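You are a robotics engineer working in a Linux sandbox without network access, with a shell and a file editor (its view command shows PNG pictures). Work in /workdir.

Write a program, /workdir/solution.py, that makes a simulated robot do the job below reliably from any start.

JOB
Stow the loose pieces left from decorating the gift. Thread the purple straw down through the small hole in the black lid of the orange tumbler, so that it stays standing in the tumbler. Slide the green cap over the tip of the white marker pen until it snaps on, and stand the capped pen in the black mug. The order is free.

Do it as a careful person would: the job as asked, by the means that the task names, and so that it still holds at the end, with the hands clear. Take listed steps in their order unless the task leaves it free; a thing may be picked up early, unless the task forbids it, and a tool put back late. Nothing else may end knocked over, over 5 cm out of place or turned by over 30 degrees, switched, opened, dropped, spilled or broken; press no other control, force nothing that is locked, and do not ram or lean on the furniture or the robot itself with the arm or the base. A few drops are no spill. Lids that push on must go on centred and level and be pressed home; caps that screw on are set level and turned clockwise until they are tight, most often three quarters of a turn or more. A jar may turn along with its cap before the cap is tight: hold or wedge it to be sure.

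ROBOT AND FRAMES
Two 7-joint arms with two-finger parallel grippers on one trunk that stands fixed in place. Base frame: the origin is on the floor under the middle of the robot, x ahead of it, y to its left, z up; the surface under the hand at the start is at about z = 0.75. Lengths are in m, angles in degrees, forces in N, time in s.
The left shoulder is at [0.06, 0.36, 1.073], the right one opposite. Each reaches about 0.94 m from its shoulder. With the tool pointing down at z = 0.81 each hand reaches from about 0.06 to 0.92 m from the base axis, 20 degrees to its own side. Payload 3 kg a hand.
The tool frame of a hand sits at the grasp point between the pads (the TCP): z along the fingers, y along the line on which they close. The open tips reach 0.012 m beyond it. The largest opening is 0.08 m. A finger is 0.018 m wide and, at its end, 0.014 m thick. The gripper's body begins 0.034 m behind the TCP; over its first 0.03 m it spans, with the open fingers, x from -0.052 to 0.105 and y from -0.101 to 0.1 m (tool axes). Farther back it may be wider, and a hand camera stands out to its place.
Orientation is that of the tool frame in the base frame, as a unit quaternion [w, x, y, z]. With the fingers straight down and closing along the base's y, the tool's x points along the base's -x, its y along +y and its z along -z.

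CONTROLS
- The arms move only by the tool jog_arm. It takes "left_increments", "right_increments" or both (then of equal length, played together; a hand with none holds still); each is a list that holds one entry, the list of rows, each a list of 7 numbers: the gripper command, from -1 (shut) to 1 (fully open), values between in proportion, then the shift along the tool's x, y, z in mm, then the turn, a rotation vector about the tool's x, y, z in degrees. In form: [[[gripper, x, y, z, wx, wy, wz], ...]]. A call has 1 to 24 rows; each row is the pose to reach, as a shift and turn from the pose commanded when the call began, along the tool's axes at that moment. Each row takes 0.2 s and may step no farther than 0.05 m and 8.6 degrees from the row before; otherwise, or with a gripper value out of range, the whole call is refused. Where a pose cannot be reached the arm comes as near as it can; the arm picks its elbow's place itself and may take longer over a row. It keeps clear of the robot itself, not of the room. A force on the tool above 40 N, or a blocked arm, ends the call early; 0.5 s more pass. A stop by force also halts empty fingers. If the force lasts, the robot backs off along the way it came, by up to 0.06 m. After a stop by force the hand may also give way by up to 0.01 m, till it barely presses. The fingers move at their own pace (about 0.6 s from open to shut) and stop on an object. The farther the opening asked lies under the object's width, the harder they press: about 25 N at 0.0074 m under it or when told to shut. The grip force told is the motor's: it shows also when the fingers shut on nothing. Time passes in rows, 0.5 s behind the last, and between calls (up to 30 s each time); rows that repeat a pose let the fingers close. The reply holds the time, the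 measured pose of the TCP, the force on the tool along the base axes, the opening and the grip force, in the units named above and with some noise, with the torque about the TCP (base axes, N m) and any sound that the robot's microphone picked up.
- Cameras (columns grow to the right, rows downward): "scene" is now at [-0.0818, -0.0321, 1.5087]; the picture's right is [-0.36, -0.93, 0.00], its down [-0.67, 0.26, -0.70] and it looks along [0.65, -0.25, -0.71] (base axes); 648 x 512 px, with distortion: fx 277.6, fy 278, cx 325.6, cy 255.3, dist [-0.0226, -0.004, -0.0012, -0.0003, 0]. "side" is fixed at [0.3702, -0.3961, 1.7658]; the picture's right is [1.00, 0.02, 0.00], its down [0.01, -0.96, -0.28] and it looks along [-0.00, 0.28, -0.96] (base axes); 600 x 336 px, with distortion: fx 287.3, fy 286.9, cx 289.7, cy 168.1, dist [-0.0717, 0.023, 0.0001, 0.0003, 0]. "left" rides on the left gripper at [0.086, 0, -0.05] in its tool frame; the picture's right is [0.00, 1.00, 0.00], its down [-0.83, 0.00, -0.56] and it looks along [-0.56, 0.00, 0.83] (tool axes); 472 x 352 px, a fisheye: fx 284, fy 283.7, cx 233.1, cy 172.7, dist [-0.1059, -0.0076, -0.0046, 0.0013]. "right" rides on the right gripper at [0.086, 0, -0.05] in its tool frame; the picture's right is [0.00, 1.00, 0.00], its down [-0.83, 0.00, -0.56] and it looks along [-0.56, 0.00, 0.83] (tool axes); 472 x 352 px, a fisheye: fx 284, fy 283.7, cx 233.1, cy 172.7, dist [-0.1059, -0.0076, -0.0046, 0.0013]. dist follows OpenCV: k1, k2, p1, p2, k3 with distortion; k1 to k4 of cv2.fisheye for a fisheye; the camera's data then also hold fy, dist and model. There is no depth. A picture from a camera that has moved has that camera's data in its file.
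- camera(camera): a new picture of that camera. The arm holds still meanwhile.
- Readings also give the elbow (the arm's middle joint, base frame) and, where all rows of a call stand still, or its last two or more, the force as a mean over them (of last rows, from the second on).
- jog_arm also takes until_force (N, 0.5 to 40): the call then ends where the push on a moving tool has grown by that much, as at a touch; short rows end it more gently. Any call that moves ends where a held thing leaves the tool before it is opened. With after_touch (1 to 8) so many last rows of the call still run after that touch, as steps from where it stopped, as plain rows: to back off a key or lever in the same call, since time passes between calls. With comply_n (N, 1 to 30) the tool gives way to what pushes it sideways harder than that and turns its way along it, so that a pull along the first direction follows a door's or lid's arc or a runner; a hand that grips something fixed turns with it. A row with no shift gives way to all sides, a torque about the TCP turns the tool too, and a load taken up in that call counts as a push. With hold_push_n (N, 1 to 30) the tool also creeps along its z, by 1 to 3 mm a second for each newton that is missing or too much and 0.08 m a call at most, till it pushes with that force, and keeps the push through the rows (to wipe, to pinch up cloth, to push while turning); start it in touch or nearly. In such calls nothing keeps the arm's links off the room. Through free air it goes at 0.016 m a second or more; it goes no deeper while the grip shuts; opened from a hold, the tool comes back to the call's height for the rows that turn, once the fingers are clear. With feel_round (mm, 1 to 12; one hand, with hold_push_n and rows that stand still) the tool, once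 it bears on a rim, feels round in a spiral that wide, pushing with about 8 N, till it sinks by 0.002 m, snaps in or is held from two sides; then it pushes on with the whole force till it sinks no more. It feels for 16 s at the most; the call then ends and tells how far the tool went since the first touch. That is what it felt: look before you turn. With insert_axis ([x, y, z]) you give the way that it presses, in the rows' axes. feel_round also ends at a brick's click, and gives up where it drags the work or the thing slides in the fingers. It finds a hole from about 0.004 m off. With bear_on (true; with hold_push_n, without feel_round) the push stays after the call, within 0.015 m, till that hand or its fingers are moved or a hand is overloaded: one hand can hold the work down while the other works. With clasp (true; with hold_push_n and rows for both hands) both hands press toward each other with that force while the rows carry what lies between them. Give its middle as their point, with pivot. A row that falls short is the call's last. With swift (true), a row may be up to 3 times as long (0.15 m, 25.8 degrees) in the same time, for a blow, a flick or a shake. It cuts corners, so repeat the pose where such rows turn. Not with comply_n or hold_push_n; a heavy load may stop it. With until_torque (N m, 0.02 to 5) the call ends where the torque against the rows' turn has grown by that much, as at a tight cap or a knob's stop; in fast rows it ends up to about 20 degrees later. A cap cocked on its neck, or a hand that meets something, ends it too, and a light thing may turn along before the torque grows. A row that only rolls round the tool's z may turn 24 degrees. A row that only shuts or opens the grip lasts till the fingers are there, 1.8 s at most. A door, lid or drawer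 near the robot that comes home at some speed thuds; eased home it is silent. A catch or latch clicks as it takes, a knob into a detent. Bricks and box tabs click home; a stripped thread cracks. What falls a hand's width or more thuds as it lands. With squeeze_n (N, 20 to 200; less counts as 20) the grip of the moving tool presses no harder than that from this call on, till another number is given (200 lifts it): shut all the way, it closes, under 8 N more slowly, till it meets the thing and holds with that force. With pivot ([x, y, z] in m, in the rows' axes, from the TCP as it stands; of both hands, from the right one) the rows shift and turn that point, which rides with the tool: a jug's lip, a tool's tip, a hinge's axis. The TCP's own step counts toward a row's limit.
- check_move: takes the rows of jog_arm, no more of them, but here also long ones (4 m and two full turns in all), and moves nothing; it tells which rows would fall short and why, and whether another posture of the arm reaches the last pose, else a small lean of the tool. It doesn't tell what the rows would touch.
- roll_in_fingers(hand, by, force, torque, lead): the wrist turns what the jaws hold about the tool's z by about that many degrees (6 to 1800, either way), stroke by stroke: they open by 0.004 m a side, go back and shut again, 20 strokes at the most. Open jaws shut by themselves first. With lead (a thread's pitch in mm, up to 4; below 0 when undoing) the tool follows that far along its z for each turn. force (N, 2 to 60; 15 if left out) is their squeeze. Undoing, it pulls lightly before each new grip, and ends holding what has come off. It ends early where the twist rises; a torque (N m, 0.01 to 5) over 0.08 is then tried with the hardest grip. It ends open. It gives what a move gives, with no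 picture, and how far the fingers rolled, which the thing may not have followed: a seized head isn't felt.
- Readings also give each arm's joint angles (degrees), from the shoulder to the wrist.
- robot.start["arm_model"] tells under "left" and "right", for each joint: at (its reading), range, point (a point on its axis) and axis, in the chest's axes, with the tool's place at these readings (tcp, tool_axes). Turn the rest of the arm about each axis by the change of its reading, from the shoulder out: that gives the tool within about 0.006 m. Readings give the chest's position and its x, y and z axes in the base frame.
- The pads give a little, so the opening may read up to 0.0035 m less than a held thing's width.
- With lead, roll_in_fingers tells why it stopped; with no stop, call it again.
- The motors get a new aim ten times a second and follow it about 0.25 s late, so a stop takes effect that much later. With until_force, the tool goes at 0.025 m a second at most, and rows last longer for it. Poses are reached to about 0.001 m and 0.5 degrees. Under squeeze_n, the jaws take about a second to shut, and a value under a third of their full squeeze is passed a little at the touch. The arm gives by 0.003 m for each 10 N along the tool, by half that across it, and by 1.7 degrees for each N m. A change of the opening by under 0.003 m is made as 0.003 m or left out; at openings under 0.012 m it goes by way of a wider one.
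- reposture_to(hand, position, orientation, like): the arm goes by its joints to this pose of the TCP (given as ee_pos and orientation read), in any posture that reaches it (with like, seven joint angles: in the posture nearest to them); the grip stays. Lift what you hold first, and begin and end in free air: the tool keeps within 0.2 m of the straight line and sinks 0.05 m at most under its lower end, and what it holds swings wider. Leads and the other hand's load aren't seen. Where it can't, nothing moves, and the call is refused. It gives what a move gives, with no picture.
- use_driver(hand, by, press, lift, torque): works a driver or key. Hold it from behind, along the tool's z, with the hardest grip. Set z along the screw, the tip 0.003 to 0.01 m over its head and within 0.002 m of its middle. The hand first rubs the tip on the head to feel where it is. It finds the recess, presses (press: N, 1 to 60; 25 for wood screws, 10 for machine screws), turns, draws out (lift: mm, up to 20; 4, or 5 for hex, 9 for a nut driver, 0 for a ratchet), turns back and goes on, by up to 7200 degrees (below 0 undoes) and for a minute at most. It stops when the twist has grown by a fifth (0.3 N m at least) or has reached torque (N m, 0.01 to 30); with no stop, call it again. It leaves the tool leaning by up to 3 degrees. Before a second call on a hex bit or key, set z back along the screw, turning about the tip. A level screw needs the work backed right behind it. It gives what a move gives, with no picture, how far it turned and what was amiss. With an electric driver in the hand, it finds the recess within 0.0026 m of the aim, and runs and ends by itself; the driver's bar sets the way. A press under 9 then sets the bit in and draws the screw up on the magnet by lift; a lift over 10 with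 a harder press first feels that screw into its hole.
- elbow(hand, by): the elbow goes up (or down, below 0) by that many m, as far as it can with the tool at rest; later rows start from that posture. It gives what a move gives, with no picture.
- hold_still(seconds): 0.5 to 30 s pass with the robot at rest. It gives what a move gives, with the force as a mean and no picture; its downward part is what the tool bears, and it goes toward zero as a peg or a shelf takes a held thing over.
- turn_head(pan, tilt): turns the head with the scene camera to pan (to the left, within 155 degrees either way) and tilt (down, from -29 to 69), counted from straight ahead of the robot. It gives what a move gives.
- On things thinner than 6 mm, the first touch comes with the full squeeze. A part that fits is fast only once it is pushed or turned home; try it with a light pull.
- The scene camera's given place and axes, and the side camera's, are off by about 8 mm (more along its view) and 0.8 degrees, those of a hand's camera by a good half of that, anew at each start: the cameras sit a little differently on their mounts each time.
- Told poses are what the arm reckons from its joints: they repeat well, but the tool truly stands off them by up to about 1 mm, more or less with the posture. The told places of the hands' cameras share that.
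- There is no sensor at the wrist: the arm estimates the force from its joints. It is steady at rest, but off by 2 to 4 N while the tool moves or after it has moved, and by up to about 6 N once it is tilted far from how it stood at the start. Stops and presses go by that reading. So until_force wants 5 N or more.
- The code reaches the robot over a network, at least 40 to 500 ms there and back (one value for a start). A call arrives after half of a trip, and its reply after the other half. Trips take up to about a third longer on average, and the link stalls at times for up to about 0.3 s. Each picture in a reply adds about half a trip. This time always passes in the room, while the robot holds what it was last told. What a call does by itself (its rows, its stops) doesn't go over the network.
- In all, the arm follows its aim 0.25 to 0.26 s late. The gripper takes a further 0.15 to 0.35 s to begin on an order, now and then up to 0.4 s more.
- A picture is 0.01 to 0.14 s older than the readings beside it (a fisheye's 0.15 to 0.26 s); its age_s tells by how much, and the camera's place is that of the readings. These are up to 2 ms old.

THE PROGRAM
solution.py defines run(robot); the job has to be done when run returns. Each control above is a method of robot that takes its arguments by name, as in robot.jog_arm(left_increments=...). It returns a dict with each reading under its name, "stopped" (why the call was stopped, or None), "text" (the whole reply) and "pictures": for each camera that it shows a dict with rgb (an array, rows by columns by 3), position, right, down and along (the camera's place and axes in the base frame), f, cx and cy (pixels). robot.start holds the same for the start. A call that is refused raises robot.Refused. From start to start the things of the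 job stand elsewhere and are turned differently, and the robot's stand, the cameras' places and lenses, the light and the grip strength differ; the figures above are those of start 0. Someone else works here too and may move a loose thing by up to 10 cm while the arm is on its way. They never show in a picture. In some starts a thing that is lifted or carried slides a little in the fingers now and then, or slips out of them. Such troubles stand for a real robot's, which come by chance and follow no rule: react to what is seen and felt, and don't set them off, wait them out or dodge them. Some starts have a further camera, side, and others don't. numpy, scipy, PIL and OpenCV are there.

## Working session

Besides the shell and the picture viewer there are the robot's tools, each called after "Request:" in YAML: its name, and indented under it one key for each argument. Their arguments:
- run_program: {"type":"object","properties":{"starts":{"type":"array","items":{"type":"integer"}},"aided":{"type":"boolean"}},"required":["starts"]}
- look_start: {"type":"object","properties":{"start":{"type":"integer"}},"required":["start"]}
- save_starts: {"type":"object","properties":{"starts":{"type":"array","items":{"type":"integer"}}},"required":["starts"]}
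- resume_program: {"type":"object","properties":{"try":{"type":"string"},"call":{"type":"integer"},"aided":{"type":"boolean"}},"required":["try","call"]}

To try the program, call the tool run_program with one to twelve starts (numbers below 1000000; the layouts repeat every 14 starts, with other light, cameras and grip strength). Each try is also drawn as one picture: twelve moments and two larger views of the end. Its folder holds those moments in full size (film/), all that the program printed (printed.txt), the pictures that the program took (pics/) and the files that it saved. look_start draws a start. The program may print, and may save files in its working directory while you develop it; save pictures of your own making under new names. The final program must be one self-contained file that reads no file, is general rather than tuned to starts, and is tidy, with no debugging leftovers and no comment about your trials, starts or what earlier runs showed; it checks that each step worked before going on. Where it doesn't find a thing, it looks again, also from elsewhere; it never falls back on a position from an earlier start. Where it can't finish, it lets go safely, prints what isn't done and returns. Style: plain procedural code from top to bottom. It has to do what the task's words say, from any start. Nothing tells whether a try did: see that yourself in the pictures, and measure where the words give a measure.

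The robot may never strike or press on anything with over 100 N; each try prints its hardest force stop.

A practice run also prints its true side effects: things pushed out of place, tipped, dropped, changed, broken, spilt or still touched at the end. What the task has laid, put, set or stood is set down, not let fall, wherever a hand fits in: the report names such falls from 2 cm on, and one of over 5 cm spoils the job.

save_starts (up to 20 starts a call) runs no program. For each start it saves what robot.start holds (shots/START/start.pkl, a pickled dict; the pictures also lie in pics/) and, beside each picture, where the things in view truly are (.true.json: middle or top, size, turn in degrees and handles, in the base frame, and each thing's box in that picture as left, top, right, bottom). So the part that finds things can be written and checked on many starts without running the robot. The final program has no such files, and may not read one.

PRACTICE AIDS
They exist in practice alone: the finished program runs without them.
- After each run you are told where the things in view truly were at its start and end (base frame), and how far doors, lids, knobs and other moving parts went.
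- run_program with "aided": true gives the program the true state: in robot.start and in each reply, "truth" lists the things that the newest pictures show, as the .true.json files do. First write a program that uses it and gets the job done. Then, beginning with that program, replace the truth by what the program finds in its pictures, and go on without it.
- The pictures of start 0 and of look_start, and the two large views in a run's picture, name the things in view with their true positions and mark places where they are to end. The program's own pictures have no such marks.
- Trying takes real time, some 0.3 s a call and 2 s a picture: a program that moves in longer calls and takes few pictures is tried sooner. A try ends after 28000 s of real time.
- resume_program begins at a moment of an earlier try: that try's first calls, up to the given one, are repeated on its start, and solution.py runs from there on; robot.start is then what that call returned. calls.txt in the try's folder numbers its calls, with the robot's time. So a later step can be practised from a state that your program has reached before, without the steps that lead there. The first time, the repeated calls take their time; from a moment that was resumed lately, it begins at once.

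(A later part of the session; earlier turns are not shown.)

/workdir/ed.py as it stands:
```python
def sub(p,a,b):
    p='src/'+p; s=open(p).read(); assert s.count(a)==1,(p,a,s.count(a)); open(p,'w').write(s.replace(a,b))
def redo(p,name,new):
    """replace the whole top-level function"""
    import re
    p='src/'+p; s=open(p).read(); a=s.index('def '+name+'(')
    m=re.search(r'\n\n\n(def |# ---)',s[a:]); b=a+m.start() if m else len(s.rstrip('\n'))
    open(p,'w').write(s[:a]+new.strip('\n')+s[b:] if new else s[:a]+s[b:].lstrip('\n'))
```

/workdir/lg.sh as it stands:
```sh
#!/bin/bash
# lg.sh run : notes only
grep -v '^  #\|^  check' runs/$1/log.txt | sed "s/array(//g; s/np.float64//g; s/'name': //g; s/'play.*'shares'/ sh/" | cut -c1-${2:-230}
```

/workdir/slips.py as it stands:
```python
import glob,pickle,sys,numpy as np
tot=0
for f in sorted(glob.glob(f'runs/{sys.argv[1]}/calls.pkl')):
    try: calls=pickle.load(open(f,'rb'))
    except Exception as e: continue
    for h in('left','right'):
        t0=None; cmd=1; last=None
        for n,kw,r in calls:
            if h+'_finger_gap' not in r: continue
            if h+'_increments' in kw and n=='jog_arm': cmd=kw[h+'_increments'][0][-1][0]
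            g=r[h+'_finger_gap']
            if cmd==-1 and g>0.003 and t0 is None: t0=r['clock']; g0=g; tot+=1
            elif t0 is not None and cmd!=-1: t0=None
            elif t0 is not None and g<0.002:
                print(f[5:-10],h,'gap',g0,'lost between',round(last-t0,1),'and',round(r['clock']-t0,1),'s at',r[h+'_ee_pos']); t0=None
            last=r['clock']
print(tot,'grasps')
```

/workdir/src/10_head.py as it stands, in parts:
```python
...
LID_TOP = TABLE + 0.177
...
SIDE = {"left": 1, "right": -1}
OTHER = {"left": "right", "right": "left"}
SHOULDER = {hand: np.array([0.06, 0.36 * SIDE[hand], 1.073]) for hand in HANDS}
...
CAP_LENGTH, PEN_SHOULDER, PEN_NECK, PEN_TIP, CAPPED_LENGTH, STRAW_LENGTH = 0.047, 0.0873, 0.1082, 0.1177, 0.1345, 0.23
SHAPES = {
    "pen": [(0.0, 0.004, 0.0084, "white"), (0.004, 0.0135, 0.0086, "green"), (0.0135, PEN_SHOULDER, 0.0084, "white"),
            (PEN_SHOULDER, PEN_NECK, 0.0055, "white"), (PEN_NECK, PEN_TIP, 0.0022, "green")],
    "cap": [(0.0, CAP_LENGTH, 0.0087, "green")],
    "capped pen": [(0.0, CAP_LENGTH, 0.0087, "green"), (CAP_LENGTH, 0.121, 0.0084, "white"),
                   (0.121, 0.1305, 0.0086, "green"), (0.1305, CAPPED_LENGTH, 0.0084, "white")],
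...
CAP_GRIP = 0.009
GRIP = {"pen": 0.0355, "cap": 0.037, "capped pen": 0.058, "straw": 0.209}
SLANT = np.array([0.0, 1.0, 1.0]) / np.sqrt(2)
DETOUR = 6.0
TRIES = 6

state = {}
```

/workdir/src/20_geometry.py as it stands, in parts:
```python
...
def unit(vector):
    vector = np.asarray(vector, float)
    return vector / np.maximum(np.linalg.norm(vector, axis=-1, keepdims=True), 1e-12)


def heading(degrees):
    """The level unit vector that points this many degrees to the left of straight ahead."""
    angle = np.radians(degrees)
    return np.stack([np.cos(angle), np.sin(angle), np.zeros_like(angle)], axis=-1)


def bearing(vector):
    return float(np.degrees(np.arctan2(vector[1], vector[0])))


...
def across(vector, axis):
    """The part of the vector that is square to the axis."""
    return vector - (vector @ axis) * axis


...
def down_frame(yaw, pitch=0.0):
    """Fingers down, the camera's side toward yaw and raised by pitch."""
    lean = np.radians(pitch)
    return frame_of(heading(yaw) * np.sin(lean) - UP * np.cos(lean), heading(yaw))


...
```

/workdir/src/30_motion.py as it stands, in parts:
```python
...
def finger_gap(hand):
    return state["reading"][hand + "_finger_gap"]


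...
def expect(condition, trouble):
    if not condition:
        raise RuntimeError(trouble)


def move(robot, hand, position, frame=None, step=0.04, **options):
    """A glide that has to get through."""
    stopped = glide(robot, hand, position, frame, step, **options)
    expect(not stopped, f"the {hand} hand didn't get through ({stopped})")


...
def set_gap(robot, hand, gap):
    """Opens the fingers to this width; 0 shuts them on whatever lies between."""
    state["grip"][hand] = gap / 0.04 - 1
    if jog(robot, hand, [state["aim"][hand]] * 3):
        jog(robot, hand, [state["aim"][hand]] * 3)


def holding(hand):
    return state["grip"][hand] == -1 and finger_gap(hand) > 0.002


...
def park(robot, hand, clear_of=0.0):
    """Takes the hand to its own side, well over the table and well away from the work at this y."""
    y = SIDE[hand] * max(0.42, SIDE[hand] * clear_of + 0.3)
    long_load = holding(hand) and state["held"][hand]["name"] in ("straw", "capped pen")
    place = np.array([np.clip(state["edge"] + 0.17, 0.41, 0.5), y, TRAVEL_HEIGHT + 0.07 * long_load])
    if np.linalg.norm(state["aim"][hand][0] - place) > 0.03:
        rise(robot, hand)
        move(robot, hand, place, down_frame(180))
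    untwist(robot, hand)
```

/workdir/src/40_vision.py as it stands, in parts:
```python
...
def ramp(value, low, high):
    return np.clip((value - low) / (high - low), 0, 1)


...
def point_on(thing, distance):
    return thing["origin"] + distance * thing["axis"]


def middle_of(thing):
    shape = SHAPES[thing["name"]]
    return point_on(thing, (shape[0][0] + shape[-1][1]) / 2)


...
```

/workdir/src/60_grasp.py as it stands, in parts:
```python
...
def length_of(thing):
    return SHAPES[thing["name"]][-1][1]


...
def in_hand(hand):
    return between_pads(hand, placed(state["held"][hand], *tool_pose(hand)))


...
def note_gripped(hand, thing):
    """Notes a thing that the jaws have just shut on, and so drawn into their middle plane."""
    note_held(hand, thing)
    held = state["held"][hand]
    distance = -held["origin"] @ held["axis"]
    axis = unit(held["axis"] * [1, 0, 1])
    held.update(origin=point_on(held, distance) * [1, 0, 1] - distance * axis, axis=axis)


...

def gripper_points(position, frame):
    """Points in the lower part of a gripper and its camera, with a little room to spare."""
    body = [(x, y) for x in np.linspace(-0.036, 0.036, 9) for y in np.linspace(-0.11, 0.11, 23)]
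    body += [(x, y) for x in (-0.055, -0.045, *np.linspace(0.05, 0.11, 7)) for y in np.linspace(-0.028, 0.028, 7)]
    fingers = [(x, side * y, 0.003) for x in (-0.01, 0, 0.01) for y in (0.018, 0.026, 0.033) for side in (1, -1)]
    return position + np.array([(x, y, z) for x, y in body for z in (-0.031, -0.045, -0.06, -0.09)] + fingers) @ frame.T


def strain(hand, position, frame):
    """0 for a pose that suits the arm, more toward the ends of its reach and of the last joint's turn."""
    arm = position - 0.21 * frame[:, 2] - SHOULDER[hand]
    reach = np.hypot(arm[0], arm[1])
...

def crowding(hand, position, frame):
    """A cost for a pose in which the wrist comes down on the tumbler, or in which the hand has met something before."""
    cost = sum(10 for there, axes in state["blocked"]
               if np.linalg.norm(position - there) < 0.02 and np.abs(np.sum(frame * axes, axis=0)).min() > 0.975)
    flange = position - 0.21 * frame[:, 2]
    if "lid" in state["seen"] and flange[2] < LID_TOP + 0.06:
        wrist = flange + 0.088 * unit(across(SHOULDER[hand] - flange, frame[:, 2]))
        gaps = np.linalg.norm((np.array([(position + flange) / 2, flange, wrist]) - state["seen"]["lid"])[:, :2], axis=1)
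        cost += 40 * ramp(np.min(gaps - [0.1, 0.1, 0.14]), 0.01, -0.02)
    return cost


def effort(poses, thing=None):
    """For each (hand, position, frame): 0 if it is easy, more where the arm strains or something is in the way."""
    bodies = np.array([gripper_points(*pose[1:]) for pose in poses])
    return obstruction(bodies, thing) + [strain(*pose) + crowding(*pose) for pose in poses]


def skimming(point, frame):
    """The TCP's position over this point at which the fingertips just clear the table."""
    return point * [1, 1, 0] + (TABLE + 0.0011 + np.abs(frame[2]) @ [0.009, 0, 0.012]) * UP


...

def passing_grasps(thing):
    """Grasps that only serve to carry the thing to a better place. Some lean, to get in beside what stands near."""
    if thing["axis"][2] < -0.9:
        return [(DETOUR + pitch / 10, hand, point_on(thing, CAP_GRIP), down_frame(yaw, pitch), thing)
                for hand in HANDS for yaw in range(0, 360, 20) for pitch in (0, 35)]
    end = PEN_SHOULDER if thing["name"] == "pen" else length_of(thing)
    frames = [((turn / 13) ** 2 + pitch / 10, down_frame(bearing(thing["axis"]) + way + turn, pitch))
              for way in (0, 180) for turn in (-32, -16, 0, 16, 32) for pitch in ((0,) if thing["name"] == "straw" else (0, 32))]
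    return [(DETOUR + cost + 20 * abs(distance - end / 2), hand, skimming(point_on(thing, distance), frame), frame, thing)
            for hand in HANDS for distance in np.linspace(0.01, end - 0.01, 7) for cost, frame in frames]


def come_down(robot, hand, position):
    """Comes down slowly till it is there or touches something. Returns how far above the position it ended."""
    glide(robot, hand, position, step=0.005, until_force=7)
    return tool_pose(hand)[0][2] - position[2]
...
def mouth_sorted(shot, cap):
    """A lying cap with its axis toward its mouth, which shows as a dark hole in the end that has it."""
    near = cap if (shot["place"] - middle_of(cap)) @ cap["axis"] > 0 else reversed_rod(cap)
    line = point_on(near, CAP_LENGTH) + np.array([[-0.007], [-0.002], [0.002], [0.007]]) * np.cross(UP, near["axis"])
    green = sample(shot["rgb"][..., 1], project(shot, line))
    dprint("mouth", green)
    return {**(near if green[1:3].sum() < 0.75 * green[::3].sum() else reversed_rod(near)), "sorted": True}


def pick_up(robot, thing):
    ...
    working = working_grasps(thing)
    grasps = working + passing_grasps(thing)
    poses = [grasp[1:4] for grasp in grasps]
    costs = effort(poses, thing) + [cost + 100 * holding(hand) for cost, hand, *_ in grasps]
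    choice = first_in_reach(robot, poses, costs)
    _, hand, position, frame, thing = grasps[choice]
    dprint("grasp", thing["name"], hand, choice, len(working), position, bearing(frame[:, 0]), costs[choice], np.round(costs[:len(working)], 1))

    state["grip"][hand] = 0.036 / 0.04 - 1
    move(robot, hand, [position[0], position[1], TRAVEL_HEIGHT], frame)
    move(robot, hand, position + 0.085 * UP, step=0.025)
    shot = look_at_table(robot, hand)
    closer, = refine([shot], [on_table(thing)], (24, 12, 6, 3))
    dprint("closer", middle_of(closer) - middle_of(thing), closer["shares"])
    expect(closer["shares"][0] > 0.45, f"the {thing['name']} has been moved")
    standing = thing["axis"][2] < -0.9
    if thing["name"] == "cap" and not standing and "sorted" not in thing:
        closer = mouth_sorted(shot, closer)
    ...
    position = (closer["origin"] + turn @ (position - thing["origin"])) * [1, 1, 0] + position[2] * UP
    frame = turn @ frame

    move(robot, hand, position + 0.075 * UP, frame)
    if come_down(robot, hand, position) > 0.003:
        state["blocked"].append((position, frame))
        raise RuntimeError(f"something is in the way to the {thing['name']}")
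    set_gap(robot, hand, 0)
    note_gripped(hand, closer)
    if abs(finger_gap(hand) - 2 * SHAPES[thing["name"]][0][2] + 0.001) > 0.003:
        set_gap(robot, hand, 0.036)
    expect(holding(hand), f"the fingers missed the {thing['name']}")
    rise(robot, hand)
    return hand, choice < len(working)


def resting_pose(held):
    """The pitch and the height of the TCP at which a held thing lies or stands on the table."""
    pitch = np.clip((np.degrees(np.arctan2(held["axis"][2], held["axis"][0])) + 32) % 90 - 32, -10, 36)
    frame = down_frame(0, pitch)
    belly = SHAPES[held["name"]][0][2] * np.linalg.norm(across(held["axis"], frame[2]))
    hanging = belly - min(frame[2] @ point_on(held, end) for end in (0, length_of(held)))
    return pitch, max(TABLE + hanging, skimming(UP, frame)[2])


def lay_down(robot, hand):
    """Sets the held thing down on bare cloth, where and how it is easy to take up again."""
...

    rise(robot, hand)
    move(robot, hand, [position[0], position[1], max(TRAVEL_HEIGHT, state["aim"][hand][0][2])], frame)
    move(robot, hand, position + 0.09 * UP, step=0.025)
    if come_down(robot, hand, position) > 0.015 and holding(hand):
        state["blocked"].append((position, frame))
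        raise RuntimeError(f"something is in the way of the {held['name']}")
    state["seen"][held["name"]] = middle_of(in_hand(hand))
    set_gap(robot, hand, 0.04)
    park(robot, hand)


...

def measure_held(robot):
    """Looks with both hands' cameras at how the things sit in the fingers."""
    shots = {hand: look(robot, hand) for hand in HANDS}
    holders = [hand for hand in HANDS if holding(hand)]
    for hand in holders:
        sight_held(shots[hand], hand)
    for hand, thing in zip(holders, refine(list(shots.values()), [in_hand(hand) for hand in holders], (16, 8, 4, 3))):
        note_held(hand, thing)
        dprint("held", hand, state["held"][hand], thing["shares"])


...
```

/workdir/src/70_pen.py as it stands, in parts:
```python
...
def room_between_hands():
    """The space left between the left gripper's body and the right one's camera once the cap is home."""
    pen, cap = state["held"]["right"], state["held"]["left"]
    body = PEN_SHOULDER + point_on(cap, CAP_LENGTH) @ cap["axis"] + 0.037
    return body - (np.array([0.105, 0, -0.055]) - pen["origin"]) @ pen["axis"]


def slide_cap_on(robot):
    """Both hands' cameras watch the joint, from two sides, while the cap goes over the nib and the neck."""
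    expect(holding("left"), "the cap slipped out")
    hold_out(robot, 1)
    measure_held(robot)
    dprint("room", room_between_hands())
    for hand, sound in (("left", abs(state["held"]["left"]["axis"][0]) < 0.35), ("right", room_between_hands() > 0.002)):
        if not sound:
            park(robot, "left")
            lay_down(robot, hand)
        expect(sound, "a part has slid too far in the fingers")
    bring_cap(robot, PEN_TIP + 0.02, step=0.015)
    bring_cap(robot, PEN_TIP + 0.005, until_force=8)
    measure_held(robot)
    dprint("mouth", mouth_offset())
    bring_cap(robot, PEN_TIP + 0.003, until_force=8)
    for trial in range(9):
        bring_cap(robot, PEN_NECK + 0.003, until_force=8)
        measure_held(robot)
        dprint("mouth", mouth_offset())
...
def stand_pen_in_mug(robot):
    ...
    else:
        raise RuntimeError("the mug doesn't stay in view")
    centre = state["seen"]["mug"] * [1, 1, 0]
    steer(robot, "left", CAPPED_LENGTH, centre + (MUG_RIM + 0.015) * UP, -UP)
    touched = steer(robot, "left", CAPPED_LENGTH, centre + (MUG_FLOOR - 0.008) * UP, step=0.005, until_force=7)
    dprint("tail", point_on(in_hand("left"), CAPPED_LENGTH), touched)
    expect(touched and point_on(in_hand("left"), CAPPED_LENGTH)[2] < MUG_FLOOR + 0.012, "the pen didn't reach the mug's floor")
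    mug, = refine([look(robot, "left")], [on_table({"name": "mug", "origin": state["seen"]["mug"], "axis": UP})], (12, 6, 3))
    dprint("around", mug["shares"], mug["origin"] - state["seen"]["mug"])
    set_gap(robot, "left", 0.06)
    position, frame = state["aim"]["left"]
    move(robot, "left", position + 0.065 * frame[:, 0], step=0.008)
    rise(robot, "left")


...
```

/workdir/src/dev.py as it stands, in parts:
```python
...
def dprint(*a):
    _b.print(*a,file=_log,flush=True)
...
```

View /workdir/v/m.png

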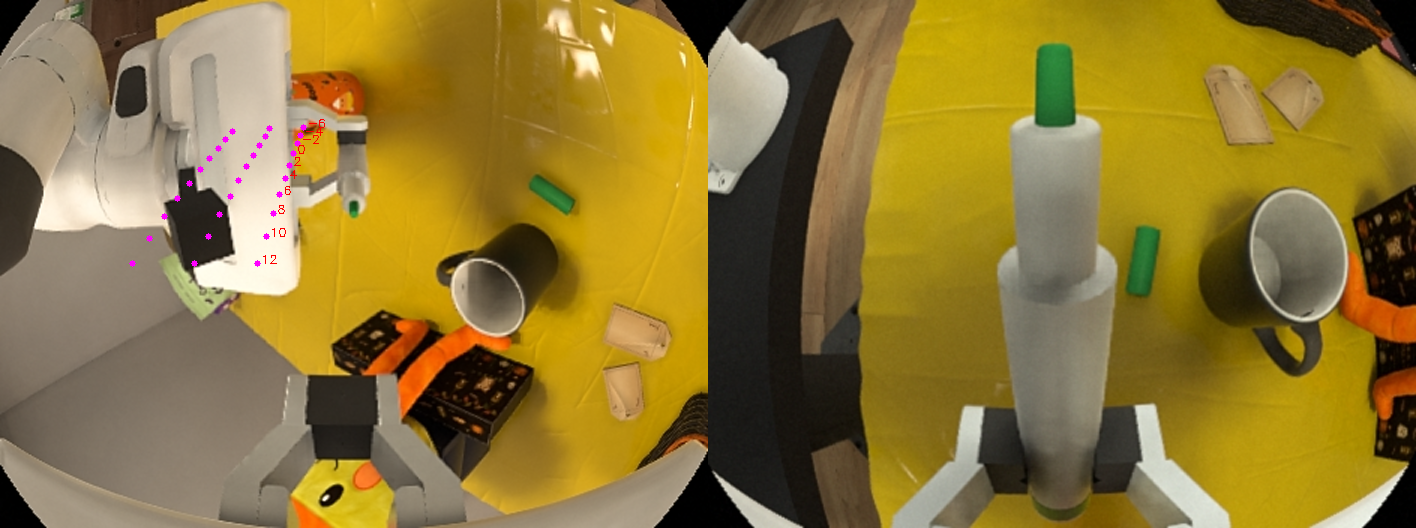

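```bash
cd /workdir && python3 slips.py '016*' | cut -c1-110; ./lg.sh 016_start1 140 | grep -v "^sight"; grep -n -B3 "^Setback" runs/016_start1/log.txt | cut -c1-140; tail -12 runs/016_start1/log.txt | cut -c1-140
```

```text
016_start1 left gap 0.0175 lost between 36.2 and 37.9 s at [0.4523, 0.4201, 0.9903]
016_start1 right gap 0.0155 lost between 0.0 and 1.7 s at [0.3988, 0.156, 0.8689]
016_start5 left gap 0.0171 lost between 9.2 and 11.6 s at [0.3617, 0.2509, 0.8104]
37 grasps
*** CASE pen2
grasp cap left 12 24 [0.4168 0.2078 0.788 ] 180.0 0.0 [2.  4.8 5.9 5.7 4.3 5.4 1.  5.1 4.9 6.5 5.5 3.2 0.  3.2 3.3 3.5 3.7 3.8 1.3 6.  6.1 7
closer [-0.0001  0.0018 -0.    ] [0.9544]
grasp pen right 6 14 [0.4013 0.1534 0.7631] 90.64758546399187 0.9348288210810574 [3.4 4.2 1.7 2.5 1.4 2.2 0.9 1.7 1.2 2.  2.1 2.9 3.9 4.7]
closer [-0.0016  0.002  -0.0001] [0.9279]
Setback: the right hand couldn't rise (the held thing left the tool)
Setback: the right hand didn't get through (the held thing left the tool)
grasp cap left 81 7 [0.3916 0.4465 0.7631] -93.09488435858093 6.454835823478951 [35.4 33.5 63.4 48.1 33.4 34.4 36.2]
closer [ 0.0016  0.0019 -0.    ] [1.]
mouth [66.9488 41.8315 37.3288 71.4911]
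grasp cap left 81 7 [0.3932 0.4484 0.7631] 87.58106042084718 6.4209424174378595 [35.4 33.5 32.4 32.  32.4 33.5 35.4]
closer [-0.0015 -0.0001 -0.    ] [1.]
lay {'cap', 'origin': [0.0238, 0.    , 0.0045]), 'axis': [-1.    , -0.    ,  0.0014])} [0.462  0.25   0.7632] 90.0 1.9304983833786542
grasp cap right 4 7 [0.4624 0.2607 0.7631] 97.46392332461551 2.1827164577511735 [4.4 2.7 2.4 2.  2.2 3.2 7.9]
closer [0.0007 0.0018 0.    ] [1.]
mouth [93.9878 88.5389 88.5632 93.0635]
grasp cap right 3 7 [0.4629 0.2355 0.7631] -90.4383509268808 0.47391754687729726 [3.9 2.  0.9 0.5 0.9 2.  3.9]
closer [ 0.0009  0.0017 -0.    ] [1.]
mouth [101.3927  22.5959  24.3605 105.4795]
*** LET GO right [0.428  0.1465 0.9792]
37-  #30 63.5 r 16 [0.3991, 0.1557, 0.7635] F [0.9, -1.9, 0.1] gap 0.036 [104  58 -50 106  61  48 110] {'until_force': 7} 
38-  #31 65.5 r 3 [0.399, 0.1557, 0.7635] F [1.0, -1.9, 0.0] gap 0.0155 [104  58 -50 106  61  48 110]  
39-  #32 67.2 r 11 [0.3988, 0.156, 0.8689] F [-0.1, -1.2, 0.6] gap 0.0 [111  49 -61 109  53  56 114]  {'stopped': 'stopped in row 5 (right h
40:Setback: the right hand couldn't rise (the held thing left the tool)
--
44-  #36 75.2 r 9 [0.3987, 0.1555, 1.0499] F [-0.9, -0.6, -0.7] gap 0.04 [122  43 -81 102  44  75 119]  
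45-  #37 76.8 l 4 [0.4521, 0.4203, 0.9901] F [0.8, -0.4, 1.1] gap 0.0175 [ -6 -20  -3 153  -1  47  -8]  
46-  #38 78.5 r 16 [0.4118, 0.0084, 1.0336] F [-2.2, -0.9, -1.9] gap 0.04 [ 139   33 -100  127   37   64   86]  {'stopped': 'stopped in row 
47:Setback: the right hand didn't get through (the held thing left the tool)
  #83 camera right idx 91 [('traw', [0.337, -0.282, 0.754], 67.0, 0), (' pen', [0.391, 0.187, 0.758], 178.0, 90), (' cap', [0.463, 0.25, 0.9
sight right [0.5734] [0.5] 0.032350046797942046
mouth [101.3927  22.5959  24.3605 105.4795]
  #84 195.2 l 4 [0.452, 0.446, 0.9902] F [0.0, 0.5, 1.2] gap 0.0337 [  9 -20 -22 152 -10  48  -5]  
  #85 197.6 r 8 [0.4281, 0.1467, 1.0095] F [0.4, 0.8, 0.7] gap 0.0167 [  78   10  -27  124   77   30 -101]  
  #86 198.8 r 2 [0.4276, 0.1466, 0.9787] F [-1.1, 0.4, 1.3] gap 0.0167 [  80   14  -29  124   85   31 -108]  
  #87 201.2 l 8 [0.429, 0.2805, 1.1146] F [1.4, 1.3, 0.7] gap 0.0337 [ 27 -36 -30 149  31  65 -12]  
*** LET GO right [0.428  0.1465 0.9792]
  #88 203.1 r 3 [0.4281, 0.1465, 0.9792] F [-1.0, 1.1, -0.8] gap 0.0347 [  80   14  -29  124   85   31 -108]  {'heard': 'thud, thud'}
  #89 204.9 r 3 [0.4281, 0.1465, 0.9792] F [-1.0, 1.2, -0.8] gap 0.0 [  80   14  -29  124   85   31 -108]  
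  #90 camera left idx 98 [('traw', [0.337, -0.282, 0.754], 67.0, 0), (' pen', [0.391, 0.187, 0.758], 178.0, 90), (' cap', [0.421, 0.342, 0.7
  #91 camera right idx 99 [('traw', [0.337, -0.282, 0.754], 67.0, 0), (' pen', [0.391, 0.187, 0.758], 178.0, 90), (' cap', [0.421, 0.342, 0.
```

```bash
cd /workdir && grep -h "^around" runs/016*/log.txt; grep -h "^mouth \[" runs/016*/log.txt | tr -d '[]' | awk '{printf "%.2f ", ($3+$4)/($2+$5)}'
```

```text
around [0.5073] [0.0007 0.0005 0.0002]
around [0.5577] [0.0008 0.0007 0.0001]
around [0.4731] [0.0017 0.0011 0.0001]
around [0.5045] [0.0015 0.0007 0.0002]
0.57 0.95 0.23 0.84 0.78 0.87 1.14 0.39 0.27 1.16 
```

```bash
cd /workdir && cat > /tmp/e4.py <<'E'
import sys; sys.path.insert(0,'/workdir')
from ed import *
sub('30_motion.py','''    """Takes the hand to its own side, well over the table and well away from the work at this y."""
    y = SIDE[hand] * max(0.42, SIDE[hand] * clear_of + 0.3)
''','''    """Takes the hand to its own side, well over the table and well away from the other hand and the work at this y."""
    y = SIDE[hand] * max(0.42, SIDE[hand] * clear_of + 0.3, SIDE[hand] * state["aim"][OTHER[hand]][0][1] + 0.3)
''')
sub('60_grasp.py','green[1:3].sum() < 0.75 * green[::3].sum()','green[1:3].mean() < 0.8 * green[::3].min()')
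redo('60_grasp.py','gripper_points','''
def gripper_points(position, frame):
    """Points in the lower part of a gripper and its camera, with a little room to spare."""
    levels = (-0.031, -0.045, -0.06, -0.09)
    body = [(x, y, z) for x in np.linspace(-0.036, 0.036, 9) for y in np.linspace(-0.11, 0.11, 23) for z in levels]
    profile = [(x, z) for x in (-0.055, -0.045) for z in levels]
    profile += [(x, z - 0.4 * (0.11 - x)) for x in np.linspace(0.06, 0.12, 7) for z in (-0.04, -0.055, -0.08)]
    fittings = [(x, y, z) for x, z in profile for y in np.linspace(-0.028, 0.028, 7)]
    fingers = [(x, side * y, 0.003) for x in (-0.01, 0, 0.01) for y in (0.018, 0.026, 0.033) for side in (1, -1)]
    return position + np.array(body + fittings + fingers) @ frame.T
''')
redo('60_grasp.py','crowding','''
def crowding(hand, position, frame, body):
    """A cost for a pose in which hand or wrist meets the mug or the tumbler, or has met something before."""
    cost = sum(10 for there, axes in state["blocked"]
               if np.linalg.norm(position - there) < 0.02 and np.abs(np.sum(frame * axes, axis=0)).min() > 0.975)
    for name, radius in (("mug", 0.039), ("lid", 0.049)):
        if name in state["seen"]:
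            offsets = body - state["seen"][name]
            depth = np.minimum(radius - np.linalg.norm(offsets[:, :2], axis=1), -offsets[:, 2])
            cost += 30 * ramp(depth.max(), 0.0, 0.01)
    flange = position - 0.21 * frame[:, 2]
    if "lid" in state["seen"] and flange[2] < LID_TOP + 0.06:
        wrist = flange + 0.088 * unit(across(SHOULDER[hand] - flange, frame[:, 2]))
        gaps = np.linalg.norm((np.array([(position + flange) / 2, flange, wrist]) - state["seen"]["lid"])[:, :2], axis=1)
        cost += 40 * ramp(np.min(gaps - [0.1, 0.1, 0.14]), 0.01, -0.02)
    return cost
''')
sub('60_grasp.py','[strain(*pose) + crowding(*pose) for pose in poses]','[strain(*pose) + crowding(*pose, body) for pose, body in zip(poses, bodies)]')
redo('60_grasp.py','passing_grasps','''
def passing_grasps(thing):
    """Grasps that only serve to carry the thing to a better place. Some lean, to get in beside what stands near."""
    if thing["axis"][2] < -0.9:
        return [(DETOUR + pitch / 10, hand, point_on(thing, CAP_GRIP), down_frame(yaw, pitch), thing)
                for hand in HANDS for yaw in range(0, 360, 20) for pitch in (0, LEAN)]
    end, yaw = PEN_SHOULDER if thing["name"] == "pen" else length_of(thing), bearing(thing["axis"])
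    options = [((turn / 13) ** 2 + pitch / 10 + 20 * abs(distance - end / 2), point_on(thing, distance), yaw + way + turn, pitch)
               for distance in np.linspace(0.01, end - 0.01, 7) for way in (0, 180) for turn in (-32, -16, 0, 16, 32)
               for pitch in ((0,) if thing["name"] == "straw" else (0, LEAN))]
    if thing["name"] == "cap":
        options += [(5, middle_of(thing) - 0.007 * heading(yaw + way), yaw + way, LEAN) for way in (90, 270)]
    return [(DETOUR + cost, hand, skimming(point, down_frame(*angles)), down_frame(*angles), thing)
            for hand in HANDS for cost, point, *angles in options]
''')
sub('10_head.py','DETOUR = 6.0\nTRIES = 6','GRIP_PLAY = {"pen": 0.018, "cap": 0.006, "capped pen": 0.02, "straw": 0.025}\nLEAN = 34\nDETOUR = 6.0\nTRIES = 8')
sub('60_grasp.py','''    state["grip"][hand] = 0.036 / 0.04 - 1
''','''    by_ends = abs(thing["axis"] @ frame[:, 1]) > 0.9
    width = length_of(thing) if by_ends else 2 * SHAPES[thing["name"]][0][2]
    opening = max(width + 0.015, 0.036)
    state["grip"][hand] = opening / 0.04 - 1
''')
sub('60_grasp.py','''    note_gripped(hand, closer)
    if abs(finger_gap(hand) - 2 * SHAPES[thing["name"]][0][2] + 0.001) > 0.003:
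        set_gap(robot, hand, 0.036)
''','''    note_gripped(hand, closer)
    if abs(finger_gap(hand) - width + 0.001) > 0.003:
        set_gap(robot, hand, opening)
''')
sub('60_grasp.py','''    distance = -held["origin"] @ held["axis"]
    axis = unit(held["axis"] * [1, 0, 1])
    held.update(origin=point_on(held, distance) * [1, 0, 1] - distance * axis, axis=axis)
''','''    if abs(held["axis"][1]) < 0.9:
        distance = -held["origin"] @ held["axis"]
        axis = unit(held["axis"] * [1, 0, 1])
        held.update(origin=point_on(held, distance) * [1, 0, 1] - distance * axis, axis=axis)


def well_held(hand):
    """Whether the job can go on from the way that the thing sits in this hand."""
    held = state["held"][hand]
    if hand == "left":
        return held["name"] in ("cap", "capped pen") and held["axis"][2] > 0.93
    return held["axis"][0] > 0.93 and abs(held["origin"] @ held["axis"] + GRIP[held["name"]]) < GRIP_PLAY[held["name"]]
''')
sub('60_grasp.py','''    frame = down_frame(0, pitch)
    belly''','''    pitch = LEAN if abs(held["axis"][1]) > 0.9 else pitch
    frame = down_frame(0, pitch)
    belly''')
sub('60_grasp.py','''    set_gap(robot, hand, 0.04)
    park(robot, hand)
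''','''    set_gap(robot, hand, max(finger_gap(hand) + 0.015, 0.036))
    park(robot, hand)
''')
sub('60_grasp.py','''    holders = [hand for hand in HANDS if holding(hand)]
''','''    holders = [hand for hand in HANDS if holding(hand)]
    expect(holders, "nothing is left in the fingers")
''')
sub('70_pen.py','''    for hand, sound in (("left", abs(state["held"]["left"]["axis"][0]) < 0.35), ("right", room_between_hands() > 0.002)):
        if not sound:
            park(robot, "left")
            lay_down(robot, hand)
        expect(sound, "a part has slid too far in the fingers")
''','''    expect(well_held("left") and well_held("right"), "a part has slid too far in the fingers")
''')
sub('70_pen.py','''        measure_held(robot)
        thing = in_hand("right")
        move(robot, "left", point_on(thing, distance)''','''        measure_held(robot)
        expect(well_held("right"), "the cap has slid too far in the fingers")
        thing = in_hand("right")
        move(robot, "left", point_on(thing, distance)''')
sub('70_pen.py','''    dprint("around", mug["shares"], mug["origin"] - state["seen"]["mug"])
''','''    dprint("around", mug["shares"], mug["origin"] - state["seen"]["mug"])
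    expect(mug["shares"][0] > 0.25, "the mug is no longer round the pen")
''')
E
python3 /tmp/e4.py; grep -n "room_between" src/*.py
```

```text
src/70_pen.py:32:def room_between_hands():
src/70_pen.py:44:    dprint("room", room_between_hands())
```

```bash
cd /workdir && ls src && wc -l src/*.py && cat src/10_head.py src/20_geometry.py src/30_motion.py
```

```text
10_head.py
20_geometry.py
30_motion.py
40_vision.py
50_search.py
60_grasp.py
70_pen.py
80_straw.py
90_run.py
collect.py
dev.py
s_case.py
s_drop.py
s_mouth.py
s_survey.py
s_twist.py
   47 src/10_head.py
   56 src/20_geometry.py
  146 src/30_motion.py
  230 src/40_vision.py
  114 src/50_search.py
  328 src/60_grasp.py
  185 src/70_pen.py
  105 src/80_straw.py
   67 src/90_run.py
   87 src/collect.py
   34 src/dev.py
    1 src/s_case.py
   26 src/s_drop.py
   19 src/s_mouth.py
   12 src/s_survey.py
   22 src/s_twist.py
 1479 total
"""Caps the marker pen and stands it in the mug, then threads the straw into the tumbler."""

from contextlib import suppress

import cv2
import numpy as np
from scipy.ndimage import map_coordinates
from scipy.spatial.transform import Rotation

UP = np.array([0.0, 0.0, 1.0])
TABLE = 0.75
TRAVEL_HEIGHT = TABLE + 0.24
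MUG_RIM = TABLE + 0.095
MUG_FLOOR = TABLE + 0.007
LID_TOP = TABLE + 0.177
TUMBLER_FLOOR = TABLE + 0.004

HANDS = ("left", "right")
SIDE = {"left": 1, "right": -1}
OTHER = {"left": "right", "right": "left"}
SHOULDER = {hand: np.array([0.06, 0.36 * SIDE[hand], 1.073]) for hand in HANDS}
CAMERA_PLACE = np.array([0.086, 0.0, -0.051])
CAMERA_ELEVATION = 55.7

# A shape is a row of cylinders along one axis: (from, to, radius, colour).
CAP_LENGTH, PEN_SHOULDER, PEN_NECK, PEN_TIP, CAPPED_LENGTH, STRAW_LENGTH = 0.047, 0.0873, 0.1082, 0.1177, 0.1345, 0.23
SHAPES = {
    "pen": [(0.0, 0.004, 0.0084, "white"), (0.004, 0.0135, 0.0086, "green"), (0.0135, PEN_SHOULDER, 0.0084, "white"),
            (PEN_SHOULDER, PEN_NECK, 0.0055, "white"), (PEN_NECK, PEN_TIP, 0.0022, "green")],
    "cap": [(0.0, CAP_LENGTH, 0.0087, "green")],
    "capped pen": [(0.0, CAP_LENGTH, 0.0087, "green"), (CAP_LENGTH, 0.121, 0.0084, "white"),
                   (0.121, 0.1305, 0.0086, "green"), (0.1305, CAPPED_LENGTH, 0.0084, "white")],
    "straw": [(0.0, STRAW_LENGTH, 0.004, "purple")],
    "lid": [(-0.014, -0.0007, 0.049, "black")],
    "mug": [(-0.001, 0.0, 0.0385, "white")],
}

# Where the fingers take each thing, counted along its shape: the left hand end on, the right hand across.
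CAP_GRIP = 0.009
GRIP = {"pen": 0.0355, "cap": 0.037, "capped pen": 0.058, "straw": 0.209}
SLANT = np.array([0.0, 1.0, 1.0]) / np.sqrt(2)
GRIP_PLAY = {"pen": 0.018, "cap": 0.006, "capped pen": 0.02, "straw": 0.025}
LEAN = 34
DETOUR = 6.0
TRIES = 8

state = {}


# ---------------------------------------------------------------- geometry

def unit(vector):
    vector = np.asarray(vector, float)
    return vector / np.maximum(np.linalg.norm(vector, axis=-1, keepdims=True), 1e-12)


def heading(degrees):
    """The level unit vector that points this many degrees to the left of straight ahead."""
    angle = np.radians(degrees)
    return np.stack([np.cos(angle), np.sin(angle), np.zeros_like(angle)], axis=-1)


def bearing(vector):
    return float(np.degrees(np.arctan2(vector[1], vector[0])))


def angle_between(a, b):
    return float(np.degrees(np.arccos(np.clip(unit(a) @ unit(b), -1, 1))))


def across(vector, axis):
    """The part of the vector that is square to the axis."""
    return vector - (vector @ axis) * axis


def turn_matrix(rotation_vector):
    return Rotation.from_rotvec(rotation_vector).as_matrix()


def turn_onto(a, b):
    """The shortest rotation that takes direction a to direction b."""
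    return turn_matrix(unit(np.cross(a, b)) * np.radians(angle_between(a, b)))


def frame_of(z, x):
    """Tool axes as columns, with the fingers along z and the camera's side toward x."""
    z = unit(z)
    x = unit(across(np.asarray(x, float), z))
    return np.column_stack([x, np.cross(z, x), z])


def down_frame(yaw, pitch=0.0):
    """Fingers down, the camera's side toward yaw and raised by pitch."""
    lean = np.radians(pitch)
    return frame_of(heading(yaw) * np.sin(lean) - UP * np.cos(lean), heading(yaw))


def viewing_pose(target, eye):
    """The tool pose that puts the hand's camera at eye, aimed at target."""
    view = target - eye
    elevation = np.degrees(np.arctan2(-view[2], np.hypot(view[0], view[1])))
    frame = down_frame(bearing(-view), elevation - CAMERA_ELEVATION)
    return eye - frame @ CAMERA_PLACE, frame


# ------------------------------------------------------------------ motion

def tool_pose(hand):
    reading = state["reading"]
    w, x, y, z = reading[hand + "_orientation"]
    return np.array(reading[hand + "_ee_pos"], float), Rotation.from_quat([x, y, z, w]).as_matrix()


def finger_gap(hand):
    return state["reading"][hand + "_finger_gap"]


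def last_joint(hand):
    return state["reading"][hand + "_joint angles"][6]


def wrist_yaw(hand, position, frame, joint=None):
    """Splits a frame into a lean and a yaw, the yaw counted the way that the last joint can turn."""
    lean = turn_onto(-UP, frame[:, 2])
    side = SIDE[hand]
    arm = bearing(position - SHOULDER[hand])
    if joint is None:
        middle = 180 + side * (max(side * arm, -30) - 45)
    else:
        middle = 180 + arm + side * joint
    yaw = middle + (bearing(lean.T @ frame[:, 0]) - middle + 180) % 360 - 180
    return Rotation.from_matrix(lean).as_rotvec(), yaw


def path_between(hand, start, goal, step, joint=None):
    """Poses along the straight line from start to goal, close enough together for single rows."""
    lean_0, yaw_0 = wrist_yaw(hand, *start, joint)
    lean_1, yaw_1 = wrist_yaw(hand, *goal)
    turn = np.hypot(np.degrees(np.linalg.norm(lean_1 - lean_0)), yaw_1 - yaw_0)
    if turn > 180 and angle_between(start[1][:, 0], goal[1][:, 0]) < 25 and np.linalg.norm(lean_1 - lean_0) < 0.4:
        yaw_1 = yaw_0 + (yaw_1 - yaw_0 + 180) % 360 - 180
        turn = np.hypot(np.degrees(np.linalg.norm(lean_1 - lean_0)), yaw_1 - yaw_0)
    count = int(np.ceil(max(np.linalg.norm(goal[0] - start[0]) / step, turn / 7.5, 1)))
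    return [(start[0] + share * (goal[0] - start[0]),
             turn_matrix(lean_0 + share * (lean_1 - lean_0)) @ down_frame(yaw_0 + share * (yaw_1 - yaw_0)))
            for share in np.arange(1, count + 1) / count]


def rows_for(hand, poses):
    position, frame = state["aim"][hand]
    rows, turn = [], np.zeros(3)
    for place, axes in poses:
        short = Rotation.from_matrix(frame.T @ axes).as_rotvec(degrees=True)
        turn = min(short, short - 360 * unit(short), key=lambda way: np.linalg.norm(way - turn))
        rows.append([float(value) for value in (state["grip"][hand], *(1000 * frame.T @ (place - position)), *turn)])
    return rows


def jog(robot, hand, poses, **options):
    """One call of jog_arm. Keeps track of the commanded pose and returns why the call stopped, if it did."""
    reply = robot.jog_arm(**{hand + "_increments": [rows_for(hand, poses)]}, **options)
    state["reading"] = reply
    state["heard"] += str(reply.get("heard", ""))
    stopped = next((trouble for trouble in ("out of reach", "leant on something") if trouble in reply["text"]), None)
    if reply["stopped"]:
        stopped = reply["stopped"].split(";")[0].split(": ")[-1]
    reached = tool_pose(hand)
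    slant = np.degrees(Rotation.from_matrix(reached[1].T @ poses[-1][1]).magnitude())
    on_course = np.linalg.norm(reached[0] - poses[-1][0]) < 0.003 and slant < 1.5
    state["aim"][hand] = poses[-1] if on_course and not stopped else reached
    return stopped


def glide(robot, hand, position, frame=None, step=0.04, **options):
    """Moves the TCP in a straight line and lets it settle. Returns why it stopped, if it did."""
    goal = (np.asarray(position, float), state["aim"][hand][1] if frame is None else frame)
    for _ in range(8):
        poses = path_between(hand, state["aim"][hand], goal, step, last_joint(hand)) + [goal]
        stopped = jog(robot, hand, poses[:24], **options)
        if stopped or len(poses) <= 24:
            return stopped
    return "no way found"


def expect(condition, trouble):
    if not condition:
        raise RuntimeError(trouble)


def move(robot, hand, position, frame=None, step=0.04, **options):
    """A glide that has to get through."""
    stopped = glide(robot, hand, position, frame, step, **options)
    expect(not stopped, f"the {hand} hand didn't get through ({stopped})")


def rise(robot, hand, height=TRAVEL_HEIGHT):
    """Straight up to this height, or as near to it as the arm reaches."""
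    position = state["aim"][hand][0]
    if position[2] < height - 0.02:
        stopped = glide(robot, hand, [position[0], position[1], height], step=0.025)
        expect(not stopped or state["aim"][hand][0][2] > min(height - 0.02, TRAVEL_HEIGHT - 0.02),
               f"the {hand} hand couldn't rise ({stopped})")


def back_off(robot, hand, distance):
    """Draws the hand back along its fingers."""
    position, frame = state["aim"][hand]
    move(robot, hand, position - distance * frame[:, 2], step=0.012)


def in_reach(robot, hand, position, frame):
    """Whether the hand can get above this pose and then straight down to it."""
    above = (np.array([position[0], position[1], TRAVEL_HEIGHT]), frame)
    way = path_between(hand, state["aim"][hand], above, 0.04, last_joint(hand))[3::4] + [above, (position, frame)]
    return "fall short" not in robot.check_move(**{hand + "_increments": [rows_for(hand, way)]})["text"]


def set_gap(robot, hand, gap):
    """Opens the fingers to this width; 0 shuts them on whatever lies between."""
    state["grip"][hand] = gap / 0.04 - 1
    if jog(robot, hand, [state["aim"][hand]] * 3):
        jog(robot, hand, [state["aim"][hand]] * 3)


def holding(hand):
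    return state["grip"][hand] == -1 and finger_gap(hand) > 0.002


def untwist(robot, hand):
    """Brings an arm whose elbow has swung far round back to its usual posture, if a way there can be found."""
    joints = state["reading"][hand + "_joint angles"]
    if max(abs(joints[0]), abs(joints[2])) > 45:
        position, frame = state["aim"][hand]
        x, y, z, w = Rotation.from_matrix(frame).as_quat().tolist()
        with suppress(robot.Refused):
            state["reading"] = robot.reposture_to(hand=hand, position=position.tolist(), orientation=[w, x, y, z],
                                                  like=[0, -15, 0, 145, 0, 50, 0])
            state["aim"][hand] = tool_pose(hand)


def park(robot, hand, clear_of=0.0):
    """Takes the hand to its own side, well over the table and well away from the other hand and the work at this y."""
    y = SIDE[hand] * max(0.42, SIDE[hand] * clear_of + 0.3, SIDE[hand] * state["aim"][OTHER[hand]][0][1] + 0.3)
    long_load = holding(hand) and state["held"][hand]["name"] in ("straw", "capped pen")
    place = np.array([np.clip(state["edge"] + 0.17, 0.41, 0.5), y, TRAVEL_HEIGHT + 0.07 * long_load])
    if np.linalg.norm(state["aim"][hand][0] - place) > 0.03:
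        rise(robot, hand)
        move(robot, hand, place, down_frame(180))
    untwist(robot, hand)
```

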